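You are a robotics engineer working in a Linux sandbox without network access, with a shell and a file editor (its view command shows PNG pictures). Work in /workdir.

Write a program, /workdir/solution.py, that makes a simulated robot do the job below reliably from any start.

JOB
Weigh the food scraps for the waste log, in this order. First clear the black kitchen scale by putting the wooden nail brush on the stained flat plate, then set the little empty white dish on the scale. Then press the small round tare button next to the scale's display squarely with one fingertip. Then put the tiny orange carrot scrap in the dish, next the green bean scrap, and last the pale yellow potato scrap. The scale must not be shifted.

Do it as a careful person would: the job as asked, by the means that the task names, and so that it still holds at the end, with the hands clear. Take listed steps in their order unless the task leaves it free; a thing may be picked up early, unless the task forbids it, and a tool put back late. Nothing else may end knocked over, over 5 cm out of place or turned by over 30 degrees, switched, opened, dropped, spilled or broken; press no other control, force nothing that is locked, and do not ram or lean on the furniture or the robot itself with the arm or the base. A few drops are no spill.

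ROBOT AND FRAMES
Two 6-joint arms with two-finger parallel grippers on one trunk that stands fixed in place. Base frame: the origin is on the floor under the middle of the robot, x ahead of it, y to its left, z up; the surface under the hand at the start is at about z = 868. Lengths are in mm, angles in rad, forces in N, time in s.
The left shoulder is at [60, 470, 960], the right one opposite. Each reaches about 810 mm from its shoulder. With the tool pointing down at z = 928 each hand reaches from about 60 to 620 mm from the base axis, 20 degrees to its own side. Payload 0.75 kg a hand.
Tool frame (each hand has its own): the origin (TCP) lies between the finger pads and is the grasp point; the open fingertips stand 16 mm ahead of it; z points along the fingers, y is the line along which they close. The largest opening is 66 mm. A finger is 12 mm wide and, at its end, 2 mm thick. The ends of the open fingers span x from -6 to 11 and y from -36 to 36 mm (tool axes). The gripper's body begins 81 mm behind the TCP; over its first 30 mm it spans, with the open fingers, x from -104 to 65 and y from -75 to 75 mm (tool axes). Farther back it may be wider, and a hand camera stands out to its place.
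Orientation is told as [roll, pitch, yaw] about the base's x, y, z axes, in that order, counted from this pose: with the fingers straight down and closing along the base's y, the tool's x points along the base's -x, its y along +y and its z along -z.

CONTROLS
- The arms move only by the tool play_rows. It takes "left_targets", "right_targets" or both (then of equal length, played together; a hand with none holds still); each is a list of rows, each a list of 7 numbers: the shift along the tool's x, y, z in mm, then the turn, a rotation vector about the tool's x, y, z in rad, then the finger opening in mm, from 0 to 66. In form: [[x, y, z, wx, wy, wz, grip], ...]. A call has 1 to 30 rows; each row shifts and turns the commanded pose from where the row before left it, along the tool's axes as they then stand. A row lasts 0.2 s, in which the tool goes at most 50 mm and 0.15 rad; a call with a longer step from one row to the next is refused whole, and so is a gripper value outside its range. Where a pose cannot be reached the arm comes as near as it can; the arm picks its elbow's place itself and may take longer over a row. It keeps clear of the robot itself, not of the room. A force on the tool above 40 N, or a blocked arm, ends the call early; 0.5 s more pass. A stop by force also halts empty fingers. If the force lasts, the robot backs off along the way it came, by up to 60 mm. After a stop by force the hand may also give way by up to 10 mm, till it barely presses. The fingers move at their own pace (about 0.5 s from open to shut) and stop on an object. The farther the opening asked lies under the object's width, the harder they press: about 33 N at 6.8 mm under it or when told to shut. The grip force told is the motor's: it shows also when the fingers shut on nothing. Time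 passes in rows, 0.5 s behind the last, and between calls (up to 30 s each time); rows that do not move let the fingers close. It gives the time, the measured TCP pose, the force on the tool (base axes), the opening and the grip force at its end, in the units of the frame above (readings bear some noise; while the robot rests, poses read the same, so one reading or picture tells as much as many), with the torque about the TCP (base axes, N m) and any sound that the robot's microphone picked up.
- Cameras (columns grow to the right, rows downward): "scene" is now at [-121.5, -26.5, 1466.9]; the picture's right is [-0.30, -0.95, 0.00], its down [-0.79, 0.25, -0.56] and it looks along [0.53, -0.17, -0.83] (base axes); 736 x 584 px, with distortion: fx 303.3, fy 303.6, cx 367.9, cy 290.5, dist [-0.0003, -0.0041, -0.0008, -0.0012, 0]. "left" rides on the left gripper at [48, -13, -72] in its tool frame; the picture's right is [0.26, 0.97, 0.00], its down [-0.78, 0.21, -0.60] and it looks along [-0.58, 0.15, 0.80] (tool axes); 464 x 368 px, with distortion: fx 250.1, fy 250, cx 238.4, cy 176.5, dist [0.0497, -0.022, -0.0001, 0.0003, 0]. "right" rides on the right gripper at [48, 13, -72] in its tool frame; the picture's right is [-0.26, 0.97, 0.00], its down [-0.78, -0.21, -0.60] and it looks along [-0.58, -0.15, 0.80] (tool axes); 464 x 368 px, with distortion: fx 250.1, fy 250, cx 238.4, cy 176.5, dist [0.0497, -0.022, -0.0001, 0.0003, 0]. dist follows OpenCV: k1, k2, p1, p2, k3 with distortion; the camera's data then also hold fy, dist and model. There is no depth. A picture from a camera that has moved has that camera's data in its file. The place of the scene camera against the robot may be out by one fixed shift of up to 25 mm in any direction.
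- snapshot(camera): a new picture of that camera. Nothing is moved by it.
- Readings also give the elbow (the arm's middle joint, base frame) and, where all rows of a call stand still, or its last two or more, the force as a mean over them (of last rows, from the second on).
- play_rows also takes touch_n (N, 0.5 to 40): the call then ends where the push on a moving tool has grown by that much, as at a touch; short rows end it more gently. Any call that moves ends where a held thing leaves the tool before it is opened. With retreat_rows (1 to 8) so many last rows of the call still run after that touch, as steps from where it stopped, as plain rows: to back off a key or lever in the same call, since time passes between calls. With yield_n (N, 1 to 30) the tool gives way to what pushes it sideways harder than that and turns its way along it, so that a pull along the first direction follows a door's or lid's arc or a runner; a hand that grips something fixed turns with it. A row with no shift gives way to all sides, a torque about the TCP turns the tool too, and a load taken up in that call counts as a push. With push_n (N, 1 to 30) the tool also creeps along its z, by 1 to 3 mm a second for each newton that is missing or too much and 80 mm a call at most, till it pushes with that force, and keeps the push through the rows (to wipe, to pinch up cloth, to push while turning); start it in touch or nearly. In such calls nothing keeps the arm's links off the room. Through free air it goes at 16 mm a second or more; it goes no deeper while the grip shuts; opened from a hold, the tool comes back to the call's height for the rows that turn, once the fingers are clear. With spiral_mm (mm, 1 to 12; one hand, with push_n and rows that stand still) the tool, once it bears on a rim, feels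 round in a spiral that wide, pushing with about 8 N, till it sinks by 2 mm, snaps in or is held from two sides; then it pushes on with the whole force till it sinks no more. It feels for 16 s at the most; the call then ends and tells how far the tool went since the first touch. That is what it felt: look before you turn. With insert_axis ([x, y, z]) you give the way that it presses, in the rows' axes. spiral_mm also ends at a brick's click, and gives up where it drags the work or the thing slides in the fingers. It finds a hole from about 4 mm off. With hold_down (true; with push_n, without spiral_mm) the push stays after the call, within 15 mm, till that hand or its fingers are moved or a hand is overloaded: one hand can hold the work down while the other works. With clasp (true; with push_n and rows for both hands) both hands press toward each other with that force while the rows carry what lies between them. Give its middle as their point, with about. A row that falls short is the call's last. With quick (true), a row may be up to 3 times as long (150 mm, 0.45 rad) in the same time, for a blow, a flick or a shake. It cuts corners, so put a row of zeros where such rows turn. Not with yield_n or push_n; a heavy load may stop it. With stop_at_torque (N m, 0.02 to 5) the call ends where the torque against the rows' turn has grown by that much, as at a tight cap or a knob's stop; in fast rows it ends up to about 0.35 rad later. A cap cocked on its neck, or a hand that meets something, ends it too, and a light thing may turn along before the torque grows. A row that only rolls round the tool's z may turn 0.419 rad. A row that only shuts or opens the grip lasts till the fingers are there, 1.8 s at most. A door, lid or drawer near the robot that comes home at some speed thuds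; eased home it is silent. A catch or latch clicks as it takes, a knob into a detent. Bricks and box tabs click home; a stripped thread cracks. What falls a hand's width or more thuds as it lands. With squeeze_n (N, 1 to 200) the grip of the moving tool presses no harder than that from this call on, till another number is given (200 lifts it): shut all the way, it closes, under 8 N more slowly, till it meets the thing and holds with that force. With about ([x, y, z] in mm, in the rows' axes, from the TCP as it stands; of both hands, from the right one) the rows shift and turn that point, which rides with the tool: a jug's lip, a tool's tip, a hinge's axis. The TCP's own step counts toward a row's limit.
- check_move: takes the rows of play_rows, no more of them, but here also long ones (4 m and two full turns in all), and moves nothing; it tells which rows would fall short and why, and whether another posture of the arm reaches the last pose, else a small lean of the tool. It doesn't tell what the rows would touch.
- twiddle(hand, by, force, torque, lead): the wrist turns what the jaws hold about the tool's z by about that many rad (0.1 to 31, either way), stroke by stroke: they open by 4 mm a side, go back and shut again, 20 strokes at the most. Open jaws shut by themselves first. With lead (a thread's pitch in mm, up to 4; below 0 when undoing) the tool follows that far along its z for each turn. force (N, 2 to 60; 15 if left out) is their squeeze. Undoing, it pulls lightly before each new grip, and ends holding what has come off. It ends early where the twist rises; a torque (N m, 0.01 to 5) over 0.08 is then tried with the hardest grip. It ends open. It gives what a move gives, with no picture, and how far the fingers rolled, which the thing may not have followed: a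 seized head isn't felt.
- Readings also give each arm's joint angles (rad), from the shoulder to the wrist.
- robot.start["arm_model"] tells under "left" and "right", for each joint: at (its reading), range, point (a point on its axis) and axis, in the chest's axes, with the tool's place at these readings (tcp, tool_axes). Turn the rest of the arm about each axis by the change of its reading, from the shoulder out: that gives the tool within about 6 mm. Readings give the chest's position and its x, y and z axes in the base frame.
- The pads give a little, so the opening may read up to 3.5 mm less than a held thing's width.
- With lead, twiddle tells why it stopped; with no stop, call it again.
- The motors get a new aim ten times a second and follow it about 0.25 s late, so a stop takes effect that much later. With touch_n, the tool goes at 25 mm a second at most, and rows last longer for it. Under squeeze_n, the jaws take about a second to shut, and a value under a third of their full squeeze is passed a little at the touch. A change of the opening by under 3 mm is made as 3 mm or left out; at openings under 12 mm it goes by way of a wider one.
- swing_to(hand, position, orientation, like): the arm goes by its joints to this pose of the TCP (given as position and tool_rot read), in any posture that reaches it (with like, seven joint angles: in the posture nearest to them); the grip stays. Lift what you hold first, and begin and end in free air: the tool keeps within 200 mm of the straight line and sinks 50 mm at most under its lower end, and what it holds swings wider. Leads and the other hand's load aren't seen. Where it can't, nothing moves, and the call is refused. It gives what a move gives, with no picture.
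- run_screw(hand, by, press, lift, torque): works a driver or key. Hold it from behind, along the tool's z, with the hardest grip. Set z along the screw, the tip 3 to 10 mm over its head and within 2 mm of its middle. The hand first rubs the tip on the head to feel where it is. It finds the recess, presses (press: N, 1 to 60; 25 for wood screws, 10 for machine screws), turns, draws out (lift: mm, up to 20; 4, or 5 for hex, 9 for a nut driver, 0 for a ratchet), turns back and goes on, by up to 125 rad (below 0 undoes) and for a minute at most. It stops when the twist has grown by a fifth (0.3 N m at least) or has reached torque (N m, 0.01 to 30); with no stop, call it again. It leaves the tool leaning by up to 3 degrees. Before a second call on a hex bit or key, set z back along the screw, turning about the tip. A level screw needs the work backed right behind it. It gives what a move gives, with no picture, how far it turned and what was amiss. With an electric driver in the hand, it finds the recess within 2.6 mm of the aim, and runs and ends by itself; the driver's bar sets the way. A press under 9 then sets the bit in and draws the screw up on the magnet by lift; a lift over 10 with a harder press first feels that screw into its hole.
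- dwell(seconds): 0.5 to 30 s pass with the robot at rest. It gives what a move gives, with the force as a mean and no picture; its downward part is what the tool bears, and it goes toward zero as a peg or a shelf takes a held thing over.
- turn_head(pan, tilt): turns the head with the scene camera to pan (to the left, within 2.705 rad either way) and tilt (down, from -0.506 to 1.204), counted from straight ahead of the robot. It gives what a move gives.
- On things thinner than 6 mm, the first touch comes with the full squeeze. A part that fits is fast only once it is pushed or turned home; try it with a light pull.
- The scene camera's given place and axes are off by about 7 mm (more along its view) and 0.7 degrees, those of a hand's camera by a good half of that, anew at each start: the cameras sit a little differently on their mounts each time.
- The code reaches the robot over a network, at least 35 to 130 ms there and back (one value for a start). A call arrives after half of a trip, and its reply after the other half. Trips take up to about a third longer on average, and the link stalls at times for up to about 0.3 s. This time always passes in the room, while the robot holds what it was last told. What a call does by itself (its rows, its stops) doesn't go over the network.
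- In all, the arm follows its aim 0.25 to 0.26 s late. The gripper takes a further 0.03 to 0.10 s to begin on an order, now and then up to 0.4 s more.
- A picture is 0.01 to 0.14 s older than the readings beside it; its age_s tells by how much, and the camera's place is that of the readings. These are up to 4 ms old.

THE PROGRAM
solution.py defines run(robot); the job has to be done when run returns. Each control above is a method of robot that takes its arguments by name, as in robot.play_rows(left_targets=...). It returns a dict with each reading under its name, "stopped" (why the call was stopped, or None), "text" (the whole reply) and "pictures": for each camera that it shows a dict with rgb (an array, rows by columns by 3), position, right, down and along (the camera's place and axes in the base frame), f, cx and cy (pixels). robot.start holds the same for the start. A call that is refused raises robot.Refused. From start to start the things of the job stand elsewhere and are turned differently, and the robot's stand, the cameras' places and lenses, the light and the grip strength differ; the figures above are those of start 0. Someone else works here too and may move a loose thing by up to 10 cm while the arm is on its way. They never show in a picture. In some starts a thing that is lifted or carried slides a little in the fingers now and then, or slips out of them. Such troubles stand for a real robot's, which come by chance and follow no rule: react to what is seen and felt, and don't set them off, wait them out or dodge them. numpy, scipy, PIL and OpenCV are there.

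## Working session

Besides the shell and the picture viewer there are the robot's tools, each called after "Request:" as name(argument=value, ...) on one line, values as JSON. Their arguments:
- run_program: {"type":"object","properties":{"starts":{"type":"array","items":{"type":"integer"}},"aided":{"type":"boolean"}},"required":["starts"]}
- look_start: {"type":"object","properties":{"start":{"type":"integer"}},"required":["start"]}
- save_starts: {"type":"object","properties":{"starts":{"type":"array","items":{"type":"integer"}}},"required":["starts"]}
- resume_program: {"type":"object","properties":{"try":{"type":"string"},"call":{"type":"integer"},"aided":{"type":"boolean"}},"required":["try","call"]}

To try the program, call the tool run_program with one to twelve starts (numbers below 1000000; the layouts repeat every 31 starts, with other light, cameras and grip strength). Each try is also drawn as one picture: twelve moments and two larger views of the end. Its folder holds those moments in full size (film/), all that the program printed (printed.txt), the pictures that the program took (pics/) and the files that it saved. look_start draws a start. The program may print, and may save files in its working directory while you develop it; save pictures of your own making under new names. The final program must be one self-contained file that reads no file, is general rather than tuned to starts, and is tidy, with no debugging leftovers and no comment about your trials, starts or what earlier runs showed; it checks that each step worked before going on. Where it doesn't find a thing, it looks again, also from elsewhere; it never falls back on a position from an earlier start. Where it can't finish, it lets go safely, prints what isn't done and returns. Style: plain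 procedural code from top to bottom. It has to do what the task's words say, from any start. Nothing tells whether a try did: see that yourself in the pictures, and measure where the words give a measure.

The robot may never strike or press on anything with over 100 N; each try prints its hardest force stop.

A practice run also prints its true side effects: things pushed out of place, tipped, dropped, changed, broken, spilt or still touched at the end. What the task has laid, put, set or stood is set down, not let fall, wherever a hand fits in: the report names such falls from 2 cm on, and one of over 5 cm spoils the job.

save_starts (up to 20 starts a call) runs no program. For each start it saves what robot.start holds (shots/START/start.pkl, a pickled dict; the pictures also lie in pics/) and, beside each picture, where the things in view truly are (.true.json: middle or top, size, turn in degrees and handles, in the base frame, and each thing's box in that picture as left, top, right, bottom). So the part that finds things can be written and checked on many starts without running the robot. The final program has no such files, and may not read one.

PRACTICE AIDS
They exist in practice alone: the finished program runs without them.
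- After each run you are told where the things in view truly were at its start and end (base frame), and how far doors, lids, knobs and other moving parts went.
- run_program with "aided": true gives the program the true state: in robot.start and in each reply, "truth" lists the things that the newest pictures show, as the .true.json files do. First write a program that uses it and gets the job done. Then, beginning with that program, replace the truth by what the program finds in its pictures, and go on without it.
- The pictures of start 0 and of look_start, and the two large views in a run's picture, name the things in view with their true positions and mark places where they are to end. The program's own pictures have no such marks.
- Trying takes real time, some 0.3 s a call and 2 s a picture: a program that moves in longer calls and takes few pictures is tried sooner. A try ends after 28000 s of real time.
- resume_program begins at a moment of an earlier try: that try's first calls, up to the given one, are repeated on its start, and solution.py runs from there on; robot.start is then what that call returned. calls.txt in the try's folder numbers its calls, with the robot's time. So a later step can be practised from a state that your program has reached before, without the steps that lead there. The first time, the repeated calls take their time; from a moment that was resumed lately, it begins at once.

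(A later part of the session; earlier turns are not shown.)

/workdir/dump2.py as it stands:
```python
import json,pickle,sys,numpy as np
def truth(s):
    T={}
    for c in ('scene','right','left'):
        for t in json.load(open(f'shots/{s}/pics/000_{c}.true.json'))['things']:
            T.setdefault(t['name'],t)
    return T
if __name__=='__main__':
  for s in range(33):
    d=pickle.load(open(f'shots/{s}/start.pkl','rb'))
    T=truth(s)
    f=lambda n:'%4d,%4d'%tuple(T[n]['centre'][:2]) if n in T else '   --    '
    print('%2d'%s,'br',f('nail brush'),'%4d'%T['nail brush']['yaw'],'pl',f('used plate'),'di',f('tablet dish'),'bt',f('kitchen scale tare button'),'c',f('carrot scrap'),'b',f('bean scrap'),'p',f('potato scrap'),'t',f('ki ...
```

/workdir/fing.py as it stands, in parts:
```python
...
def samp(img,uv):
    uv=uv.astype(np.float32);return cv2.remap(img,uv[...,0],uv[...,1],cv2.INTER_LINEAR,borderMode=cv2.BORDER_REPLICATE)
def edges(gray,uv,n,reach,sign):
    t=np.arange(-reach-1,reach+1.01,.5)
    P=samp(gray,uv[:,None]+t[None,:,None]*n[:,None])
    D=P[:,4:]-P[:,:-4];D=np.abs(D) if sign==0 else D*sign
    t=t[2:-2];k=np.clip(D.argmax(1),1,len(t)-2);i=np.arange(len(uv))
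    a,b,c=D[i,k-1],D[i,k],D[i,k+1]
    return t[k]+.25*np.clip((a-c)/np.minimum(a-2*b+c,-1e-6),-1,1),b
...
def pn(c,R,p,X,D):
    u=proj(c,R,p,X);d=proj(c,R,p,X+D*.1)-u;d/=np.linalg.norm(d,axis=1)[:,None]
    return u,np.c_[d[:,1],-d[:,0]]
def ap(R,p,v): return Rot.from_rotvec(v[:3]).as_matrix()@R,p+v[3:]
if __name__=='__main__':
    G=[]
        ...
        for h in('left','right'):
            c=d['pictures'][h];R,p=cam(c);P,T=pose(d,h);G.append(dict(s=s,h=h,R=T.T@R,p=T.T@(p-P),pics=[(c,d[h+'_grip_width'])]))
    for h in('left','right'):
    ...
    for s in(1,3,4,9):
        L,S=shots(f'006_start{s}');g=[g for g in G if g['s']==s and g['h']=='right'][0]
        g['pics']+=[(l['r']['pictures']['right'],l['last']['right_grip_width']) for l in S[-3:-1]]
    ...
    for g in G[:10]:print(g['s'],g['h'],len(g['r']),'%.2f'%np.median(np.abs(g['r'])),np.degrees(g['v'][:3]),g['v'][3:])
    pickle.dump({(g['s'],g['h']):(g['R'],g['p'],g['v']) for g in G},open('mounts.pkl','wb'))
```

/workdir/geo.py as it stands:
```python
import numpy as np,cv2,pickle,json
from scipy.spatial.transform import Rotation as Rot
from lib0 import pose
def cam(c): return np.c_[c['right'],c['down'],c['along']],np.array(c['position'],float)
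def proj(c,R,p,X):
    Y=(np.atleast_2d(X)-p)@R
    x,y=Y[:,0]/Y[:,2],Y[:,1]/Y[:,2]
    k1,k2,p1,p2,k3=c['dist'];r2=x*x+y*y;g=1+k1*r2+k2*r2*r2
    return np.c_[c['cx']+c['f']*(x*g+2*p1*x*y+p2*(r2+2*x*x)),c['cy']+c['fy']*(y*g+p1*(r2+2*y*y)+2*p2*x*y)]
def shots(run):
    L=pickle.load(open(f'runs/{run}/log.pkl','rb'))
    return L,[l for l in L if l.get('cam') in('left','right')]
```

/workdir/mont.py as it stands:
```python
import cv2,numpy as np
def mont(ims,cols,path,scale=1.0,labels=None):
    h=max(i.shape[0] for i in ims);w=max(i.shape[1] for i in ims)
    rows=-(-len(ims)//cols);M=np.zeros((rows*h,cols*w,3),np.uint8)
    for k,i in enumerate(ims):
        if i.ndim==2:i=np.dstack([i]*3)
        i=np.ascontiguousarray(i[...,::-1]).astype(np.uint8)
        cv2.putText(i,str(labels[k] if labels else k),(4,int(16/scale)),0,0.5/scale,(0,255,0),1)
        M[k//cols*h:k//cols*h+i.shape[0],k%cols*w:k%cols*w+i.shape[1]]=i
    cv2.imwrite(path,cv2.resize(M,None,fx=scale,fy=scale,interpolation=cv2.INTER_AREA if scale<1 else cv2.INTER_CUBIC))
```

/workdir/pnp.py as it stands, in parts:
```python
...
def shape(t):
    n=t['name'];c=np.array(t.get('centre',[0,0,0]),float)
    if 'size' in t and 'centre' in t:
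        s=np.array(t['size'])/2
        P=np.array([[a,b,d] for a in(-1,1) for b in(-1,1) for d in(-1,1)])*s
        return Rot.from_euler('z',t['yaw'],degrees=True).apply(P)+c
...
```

```bash
cd /workdir; cat > wfit.py <<'E'
from fing import *
from dump2 import truth
from mont import mont
np.set_printoptions(precision=1,suppress=True,linewidth=200)
def circle(c,r,z,n=90):
    a=np.linspace(0,2*np.pi,n,endpoint=False)
    return np.c_[c[0]+r*np.cos(a),c[1]+r*np.sin(a),np.full(n,z)],np.c_[-np.sin(a),np.cos(a),0*a]
def rect(c,yaw,L,W,z,m=18):
    X=[];D=[]
    for k,(l,w) in enumerate(((L,W),(W,L))*2):
        R=Rot.from_euler('z',yaw+k*np.pi/2).as_matrix();t=np.arange(-w/2+m,w/2-m+.1,5)
        X.append(np.c_[0*t+l/2,t,0*t]@R.T+[c[0],c[1],z]);D.append(np.tile(R[:,1],(len(t),1)))
    return np.vstack(X),np.vstack(D)
def fmask(c,R,p,g):
    M=np.zeros(c['rgb'].shape[:2],np.uint8)
    for s in(-1,1):
        y=s*g/2
        X=np.array([[8.3,y,16],[-1.4,y,16],[-26,y+s*7,-55],[22,y+s*30,-50],[8.3,y+s*2.3,16]])
        u=proj(dict(c,dist=[0]*5),R,p,X);cv2.fillConvexPoly(M,cv2.convexHull(u.astype(np.int32)),1)
    return cv2.dilate(M,np.ones((9,9)))
if __name__=='__main__':
  MO=pickle.load(open('mounts.pkl','rb'));ims=[]
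  for s in(1,3,4,9):
    L,S=shots(f'006_start{s}');T=truth(s)
    for k,l in enumerate(S[:18]):
        h=l['cam'];c=l['r']['pictures'][h];Rm,pm,v=MO[s,h];Rc,pc=ap(Rm,pm,v);R,p=cam(c)
        Tt=R@Rm.T;P=p-Tt@pm;R,p=Tt@Rc,P+Tt@pc
        mask=fmask(c,Rc,pc,l['last'][h+'_grip_width'])
        gray=cv2.GaussianBlur(c['rgb'].astype(np.float32).mean(2),(0,0),.8)
        sc=T['kitchen scale'];parts={'dish':[circle(T['tablet dish']['centre'],65,897)],'plate':[circle(T['used plate']['centre'],100,887)],'scale':[rect(sc['centre'],np.radians(sc['yaw']),170,220,886)]}
        key='dish' if 'dish' in l['tag'] else 'plate' if 'plate' in l['tag'] else 'scale'
        X,D=parts[key][0];sg=1 if key=='scale' else -1
        def cp(v): Q=Rot.from_rotvec(v[:3]).as_matrix();return Q@R,P+Q@(p-P)+v[3:]
        def vis(u): 
            ok=(u[:,0]>4)&(u[:,0]<459)&(u[:,1]>4)&(u[:,1]<363);ui=np.clip(u,0,[463,367]).astype(int);return ok&(mask[ui[:,1],ui[:,0]]==0)
        rng=np.random.default_rng(0);cands=[]
        for i in range(1500):
            v=rng.normal(size=6)*[.05,.05,.05,4,4,4];u,n=pn(c,*cp(v),X,D);n=-n;ok=vis(u)
            cands.append((np.clip(sg*(samp(gray,(u+n*3)[None])-samp(gray,(u-n*3)[None]))[0],-10,25)[ok].sum(),v))
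        best=None
        for _,v in sorted(cands,key=lambda a:-a[0])[:6]:
          for reach in(10,7,4,3,2):
            u,n=pn(c,*cp(v),X,D);n=-n;t,b=edges(gray,u,n,reach,sg);ok=vis(u)&(b>5);q=u+n*t[:,None]
            r=least_squares(lambda v:np.r_[((proj(c,*cp(v),X)-q)*n).sum(1)[ok],v[:3]/.2,v[3:]/15],v,loss='cauchy',f_scale=max(.5,reach/4),x_scale=[.01]*3+[1]*3);v=r.x
          good=(np.abs(r.fun[:-6])<.7).sum()
          if best is None or good>best[0]:best=(good,v,ok.sum(),np.median(np.abs(r.fun[:-6])))
        v=best[1]
        print(s,h[0],l['tag'][5:].ljust(8),best[0],best[2],'%.2f'%best[3],'rot',np.degrees(v[:3]),'tool',np.degrees(Tt.T@v[:3]),'tcp',v[3:])
        if s==4:
            im=c['rgb'].copy();im[mask>0]//=2;im[mask>0,2]+=50
            for u in proj(c,*cp(v),X):cv2.circle(im,(int(u[0]),int(u[1])),1,(255,0,0),-1)
            ims.append(im)
  mont(ims,6,'v/a.png',.6)
E
time python3 wfit.py
```

```text
1 l dish     75 75 0.08 rot [ 1.7 -1.7 -1.2] tool [-1.7 -1.7  1.2] tcp [ 5.9 -3.7  0.7]
1 l dish     77 77 0.08 rot [ 1.7 -2.1 -1.4] tool [-1.6 -2.1  1.5] tcp [ 3.7 -4.6  0.3]
1 l dish     38 38 0.10 rot [ 1.2 -2.3 -0. ] tool [-2.6  0.2  0. ] tcp [ 1.3 -1.1 -0.9]
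1 l dish     38 38 0.09 rot [ 1.7 -1.4  0. ] tool [-2.1 -0.2  0. ] tcp [ 4.  -2.5 -0.4]
1 l dish     48 48 0.08 rot [ 2.2 -1.7 -0. ] tool [-0.8 -2.7  0. ] tcp [ 5.1 -3.6 -0.4]
1 l dish     55 55 0.08 rot [ 2.7 -2.3 -0.1] tool [ 1.2 -3.3  0.1] tcp [ 5.1 -3.4 -1.2]
1 l dishtilt 55 55 0.08 rot [ 1.7 -1.9 -1.2] tool [ 0.5 -1.9  2.1] tcp [ 1.5 -5.   3.4]
1 l dishtilt 51 51 0.09 rot [ 1.6 -1.8 -1.8] tool [ 0.5 -1.5  2.6] tcp [ 0.4 -5.9  3.2]
1 l brush    47 53 0.11 rot [ 2.9 -4.4 -1.1] tool [-3.   2.9  3.4] tcp [-13.9   3.6  11.3]
1 l brush    47 52 0.12 rot [ 2.4 -4.1 -1.6] tool [-2.4  2.4  3.7] tcp [-17.1   9.8   9.4]
1 l plate    32 42 0.19 rot [ 2.  -3.  -4.2] tool [ 0.  -0.8  5.5] tcp [-0.3 -4.4  2.1]
1 l plate    25 48 0.63 rot [-34.2  -4.2 -32.7] tool [ 38.2 -26.1  10.7] tcp [  -0.2  185.5 -116.7]
1 r button   41 41 0.17 rot [-3.9 -3.3  3.1] tool [ 3.9 -3.3 -3.1] tcp [ 0.9 -1.5  0.7]
1 r button   43 44 0.21 rot [-4.  -2.5  3.5] tool [ 4.  -2.5 -3.5] tcp [ 5.5 -1.   0.3]
1 r button   45 48 0.14 rot [-9.5 -0.1  3.3] tool [ 9.5 -0.1 -3.4] tcp [ 7.9  3.8 -2.8]
1 r button   17 21 0.15 rot [-0.2  4.9  2.6] tool [ 3.3  3.6 -2.7] tcp [15.4 -6.2  5.7]
1 r button   88 93 0.17 rot [-3.3 -2.2  3.6] tool [ 4.   0.4 -3.5] tcp [ 6.2 -1.2 -0.2]
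1 r button   76 78 0.12 rot [-3.  -2.2  3.7] tool [ 2.7  2.6 -3.6] tcp [ 6.  -0.5 -1.5]
3 l dish     68 68 0.08 rot [-1.9  2.2  0.9] tool [ 1.9  2.2 -1. ] tcp [-1.   2.5 -0.4]
3 l dish     69 70 0.09 rot [-1.8  1.9  0.8] tool [ 1.8  1.9 -0.9] tcp [-1.6  2.2 -0.5]
3 l dish     47 48 0.10 rot [-1.   1.3  0.1] tool [ 1.6 -0.5 -0.1] tcp [-3.3  3.  -0.1]
3 l dish     42 43 0.10 rot [-1.8  2.   0. ] tool [ 2.6  0.6 -0. ] tcp [-2.2  3.3 -0.4]
3 l dish     53 55 0.09 rot [-3.3  3.   0.1] tool [ 1.1  4.4 -0.2] tcp [1.9 5.  1. ]
3 l dish     53 54 0.07 rot [-2.   3.1  0.1] tool [-2.1  3.  -0.1] tcp [3.6 2.7 0.2]
3 l dishtilt 55 55 0.09 rot [-1.7  1.7  1.2] tool [-0.2  1.8 -2.1] tcp [-0.2  3.  -0.4]
3 l dishtilt 47 48 0.23 rot [-1.6  1.7  1.4] tool [-0.3  1.6 -2.2] tcp [-0.1  3.3 -0.3]
3 l brush    52 57 0.08 rot [-0.6  0.7  0.4] tool [ 0.4 -0.6 -0.7] tcp [-1.2  4.9  5.6]
3 l brush    61 64 0.09 rot [-1.2  1.2 -0. ] tool [ 1.  -1.2 -0.7] tcp [2.2 6.2 3.6]
3 l plate    47 57 0.36 rot [-0.9 -0.4  1.1] tool [-0.3 -0.8 -1.1] tcp [-4.6  4.6 -3. ]
3 l plate    42 52 0.32 rot [-0.9 -0.1  1.6] tool [-0.5 -0.6 -1.6] tcp [-3.1  4.6 -1.9]
3 r button   80 84 0.09 rot [2.3 1.7 0.2] tool [-2.3  1.7 -0.2] tcp [-3.8  1.8  6.7]
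3 r button   63 67 0.13 rot [ 2.1  0.3 -0.4] tool [-2.1  0.3  0.4] tcp [-5.6  3.6  0.9]
3 r button   64 66 0.18 rot [ 2.  -0.  -0.7] tool [-2.  -0.1  0.7] tcp [-4.8  3.8 -0.8]
3 r button   19 19 0.11 rot [ 1.9  2.4 -0.4] tool [0.1 3.1 0.3] tcp [-3.5  2.2 -0.5]
3 r button   87 95 0.16 rot [ 2.   1.7 -0.6] tool [-2.7  0.   0.6] tcp [-3.2  4.6  6.4]
3 r button   92 97 0.18 rot [ 3.1  1.7 -0.4] tool [-2.2 -2.8  0.3] tcp [-3.1  4.4  2.1]
4 l dish     74 76 0.05 rot [ 0.3  1.9 -1.7] tool [-0.3  2.   1.7] tcp [-0.8 -5.4 -0.6]
4 l dish     73 74 0.08 rot [-0.2  1.7 -0.9] tool [0.2 1.7 0.8] tcp [-1.2 -2.4 -0.4]
4 l dish     46 47 0.10 rot [-0.1  3.2 -0. ] tool [ 3.  1. -0.] tcp [-0.5 -2.1  1. ]
4 l dish     43 45 0.10 rot [ 0.4  2.4 -0. ] tool [1.  2.2 0. ] tcp [-0.8 -3.7  0.5]
4 l dish     56 56 0.07 rot [-0.7  0.7  0. ] tool [ 0.2  1.  -0. ] tcp [-2.1  0.3 -0.4]
4 l dish     58 58 0.06 rot [-0.9  0.1  0.1] tool [ 0.2  0.9 -0.1] tcp [-3.7  1.6 -0.4]
4 l dishtilt 56 56 0.06 rot [0.2 1.2 0.1] tool [-1.2  0.3 -0.3] tcp [-1.4  0.8 -0.3]
4 l dishtilt 51 51 0.08 rot [0.1 1.2 0.6] tool [-1.1  0.2 -0.7] tcp [-1.4  1.8 -0.3]
4 l brush    53 58 0.11 rot [-1.1 -0.3 -2.1] tool [ 1.  -1.1  1.9] tcp [ 0.1 -0.8  1.1]
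4 l brush    56 60 0.10 rot [-0.9 -0.  -2.3] tool [ 1.3 -0.9  1.9] tcp [0.5 3.  3.8]
4 l plate    44 59 0.37 rot [ 0.1 -0.9  0.4] tool [-0.7 -0.7  0.1] tcp [-4.4  3.4 -3.5]
4 l plate    40 55 0.34 rot [-0.1 -0.3  1. ] tool [-0.7 -0.3 -0.7] tcp [-1.7  4.5 -1.8]
4 r button   78 78 0.09 rot [-0.9  1.1 -0.7] tool [0.9 1.1 0.7] tcp [ 2.5 -5.4  1.1]
4 r button   76 76 0.12 rot [-1.1  0.8 -1. ] tool [1.1 0.8 1. ] tcp [ 2.4 -4.6 -0.6]
4 r button   70 73 0.12 rot [-1.3  0.6 -1.2] tool [1.3 0.6 1.2] tcp [ 2.6 -4.7 -1.2]
4 r button   20 20 0.05 rot [-3.6  0.2 -0.8] tool [ 2.9 -2.1  0.8] tcp [-0.1 -2.8  0.2]
4 r button   77 92 0.20 rot [-0.1  2.9 -0.4] tool [-1.8  2.3  0.3] tcp [13.2 -6.4  0.5]
4 r button   91 94 0.13 rot [-1.2  1.9 -0.9] tool [-1.7  1.5  0.9] tcp [ 3.4 -3.1  2.5]
9 l dish     77 77 0.08 rot [ 0.3 -2.4 -1.5] tool [-0.3 -2.4  1.5] tcp [ -0.3 -10.1   7.5]
9 l dish     73 74 0.08 rot [-0.3 -2.6 -1.5] tool [ 0.3 -2.6  1.5] tcp [-2.3 -7.9  7.6]
9 l dish     43 43 0.11 rot [-0.4 -1.9 -0. ] tool [-1.6 -1.1  0.1] tcp [-2.8 -4.8  7.4]
9 l dish     43 44 0.06 rot [ 0.4 -1.7  0. ] tool [-1.3 -1.2 -0. ] tcp [-1.6 -8.   7.2]
9 l dish     60 62 0.12 rot [ 0.1 -3.4  0.1] tool [ 1.8 -2.8 -0. ] tcp [-1.7 -8.5  6.8]
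9 l dish     61 64 0.09 rot [ 0.9 -3.9  0.1] tool [ 3.3 -2.3 -0. ] tcp [-0.9 -8.8  5.9]
9 l dishtilt 62 64 0.13 rot [-0.5 -2.7 -2.3] tool [2.7 0.3 2.4] tcp [-2.8 -2.9 13.2]
9 l dishtilt 57 58 0.12 rot [-0.5 -2.7 -2.3] tool [2.7 0.4 2.4] tcp [-3.6 -2.7 13.1]
9 l brush    47 51 0.06 rot [-2.6 -2.3 -0. ] tool [-1.9 -2.6  1.3] tcp [ 0.4 -0.5  0.9]
9 l brush    51 56 0.09 rot [-2.6 -2.  -1. ] tool [-1.1 -2.7  1.9] tcp [ 4.4 -3.6 -1.2]
9 l plate    41 54 0.21 rot [-2.  -4.1 -2.7] tool [ 1.2 -4.4  2.6] tcp [-13.9  -0.5   9. ]
9 l plate    34 42 0.21 rot [-4.8 -5.2  1.3] tool [-0.2 -7.  -1.5] tcp [ 1.5  2.1 -1.1]
9 r button   92 99 0.13 rot [ 3.7 -0.5  0.5] tool [-3.7 -0.5 -0.5] tcp [-5.8 10.6  2.9]
9 r button   85 85 0.11 rot [ 3.3 -1.6  0.1] tool [-3.3 -1.6 -0.1] tcp [-11.6  12.3   0.9]
9 r button   81 81 0.15 rot [ 3.3 -1.9 -0. ] tool [-3.3 -1.9  0. ] tcp [-10.3  11.9  -1.2]
9 r button   36 40 0.15 rot [ 2.9  1.  -0.3] tool [-1.6  2.7  0.3] tcp [-4.1 10.9 -1.1]
9 r button   65 78 0.19 rot [4.7 0.8 1.3] tool [-4.1 -2.4 -1.4] tcp [ 4.1  9.7 -0. ]
9 r button   58 90 0.39 rot [ 4.3 -1.1 -1.1] tool [ 0.3 -4.5  1.1] tcp [-9.6 11.6 -0.4]
real	0m38.181s
user	0m38.130s
sys	0m0.188s
```

```bash
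cd /workdir; cat > tv.py <<'E'
from wfit import *
MO=pickle.load(open('mounts.pkl','rb'));ims=[]
for s,k,v in((4,13,[-1.1,.8,-1,2.4,-4.6,-.6]),(4,17,[-1.2,1.9,-.9,3.4,-3.1,2.5]),(3,14,[2,0,-.7,-4.8,3.8,-.8])):
    L,S=shots(f'006_start{s}');T=truth(s);l=S[k];v=np.array(v);v[:3]=np.radians(v[:3])
    h=l['cam'];c=l['r']['pictures'][h];Rm,pm,vv=MO[s,h];Rc,pc=ap(Rm,pm,vv);R,p=cam(c)
    Tt=R@Rm.T;P=p-Tt@pm;R,p=Tt@Rc,P+Tt@pc;Q=Rot.from_rotvec(v[:3]).as_matrix();R,p=Q@R,P+Q@(p-P)+v[3:]
    sc=T['kitchen scale'];A=Rot.from_euler('z',sc['yaw']+90,degrees=True).as_matrix()
    a,b=np.meshgrid(np.arange(125,-125,-1/3),np.arange(100,-100,-1/3),indexing='ij')
    X=np.stack([a,b,0*a],-1).reshape(-1,3)@A.T+[*sc['centre'][:2],886]
    im=samp(c['rgb'],proj(c,R,p,X).reshape(*a.shape,2));im=(255*(im/255.)**.6).astype(np.uint8)
    for i in range(15,750,30):
        for j in range(0,600,30): im[i:i+2,j:j+2]=(255,0,0)
    im[375,::3]=(0,255,255);im[::3,300]=(0,255,255)
    ims.append(im)
mont(ims,3,'v/a.png')
L,S=shots('006_start4')
mont([cv2.resize(S[17]['r']['pictures']['right']['rgb'][300:368,200:350],None,fx=5,fy=5,interpolation=cv2.INTER_CUBIC),cv2.resize((255*(S[16]['r']['pictures']['right']['rgb'][200:268+40,180:330]/255.)**.5).astype(np.uint8),None,fx=5,fy=5,interpolation=cv2.INTER_CUBIC)],2,'v/b.png')
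E
python3 tv.py
```

```text
(no output)
```

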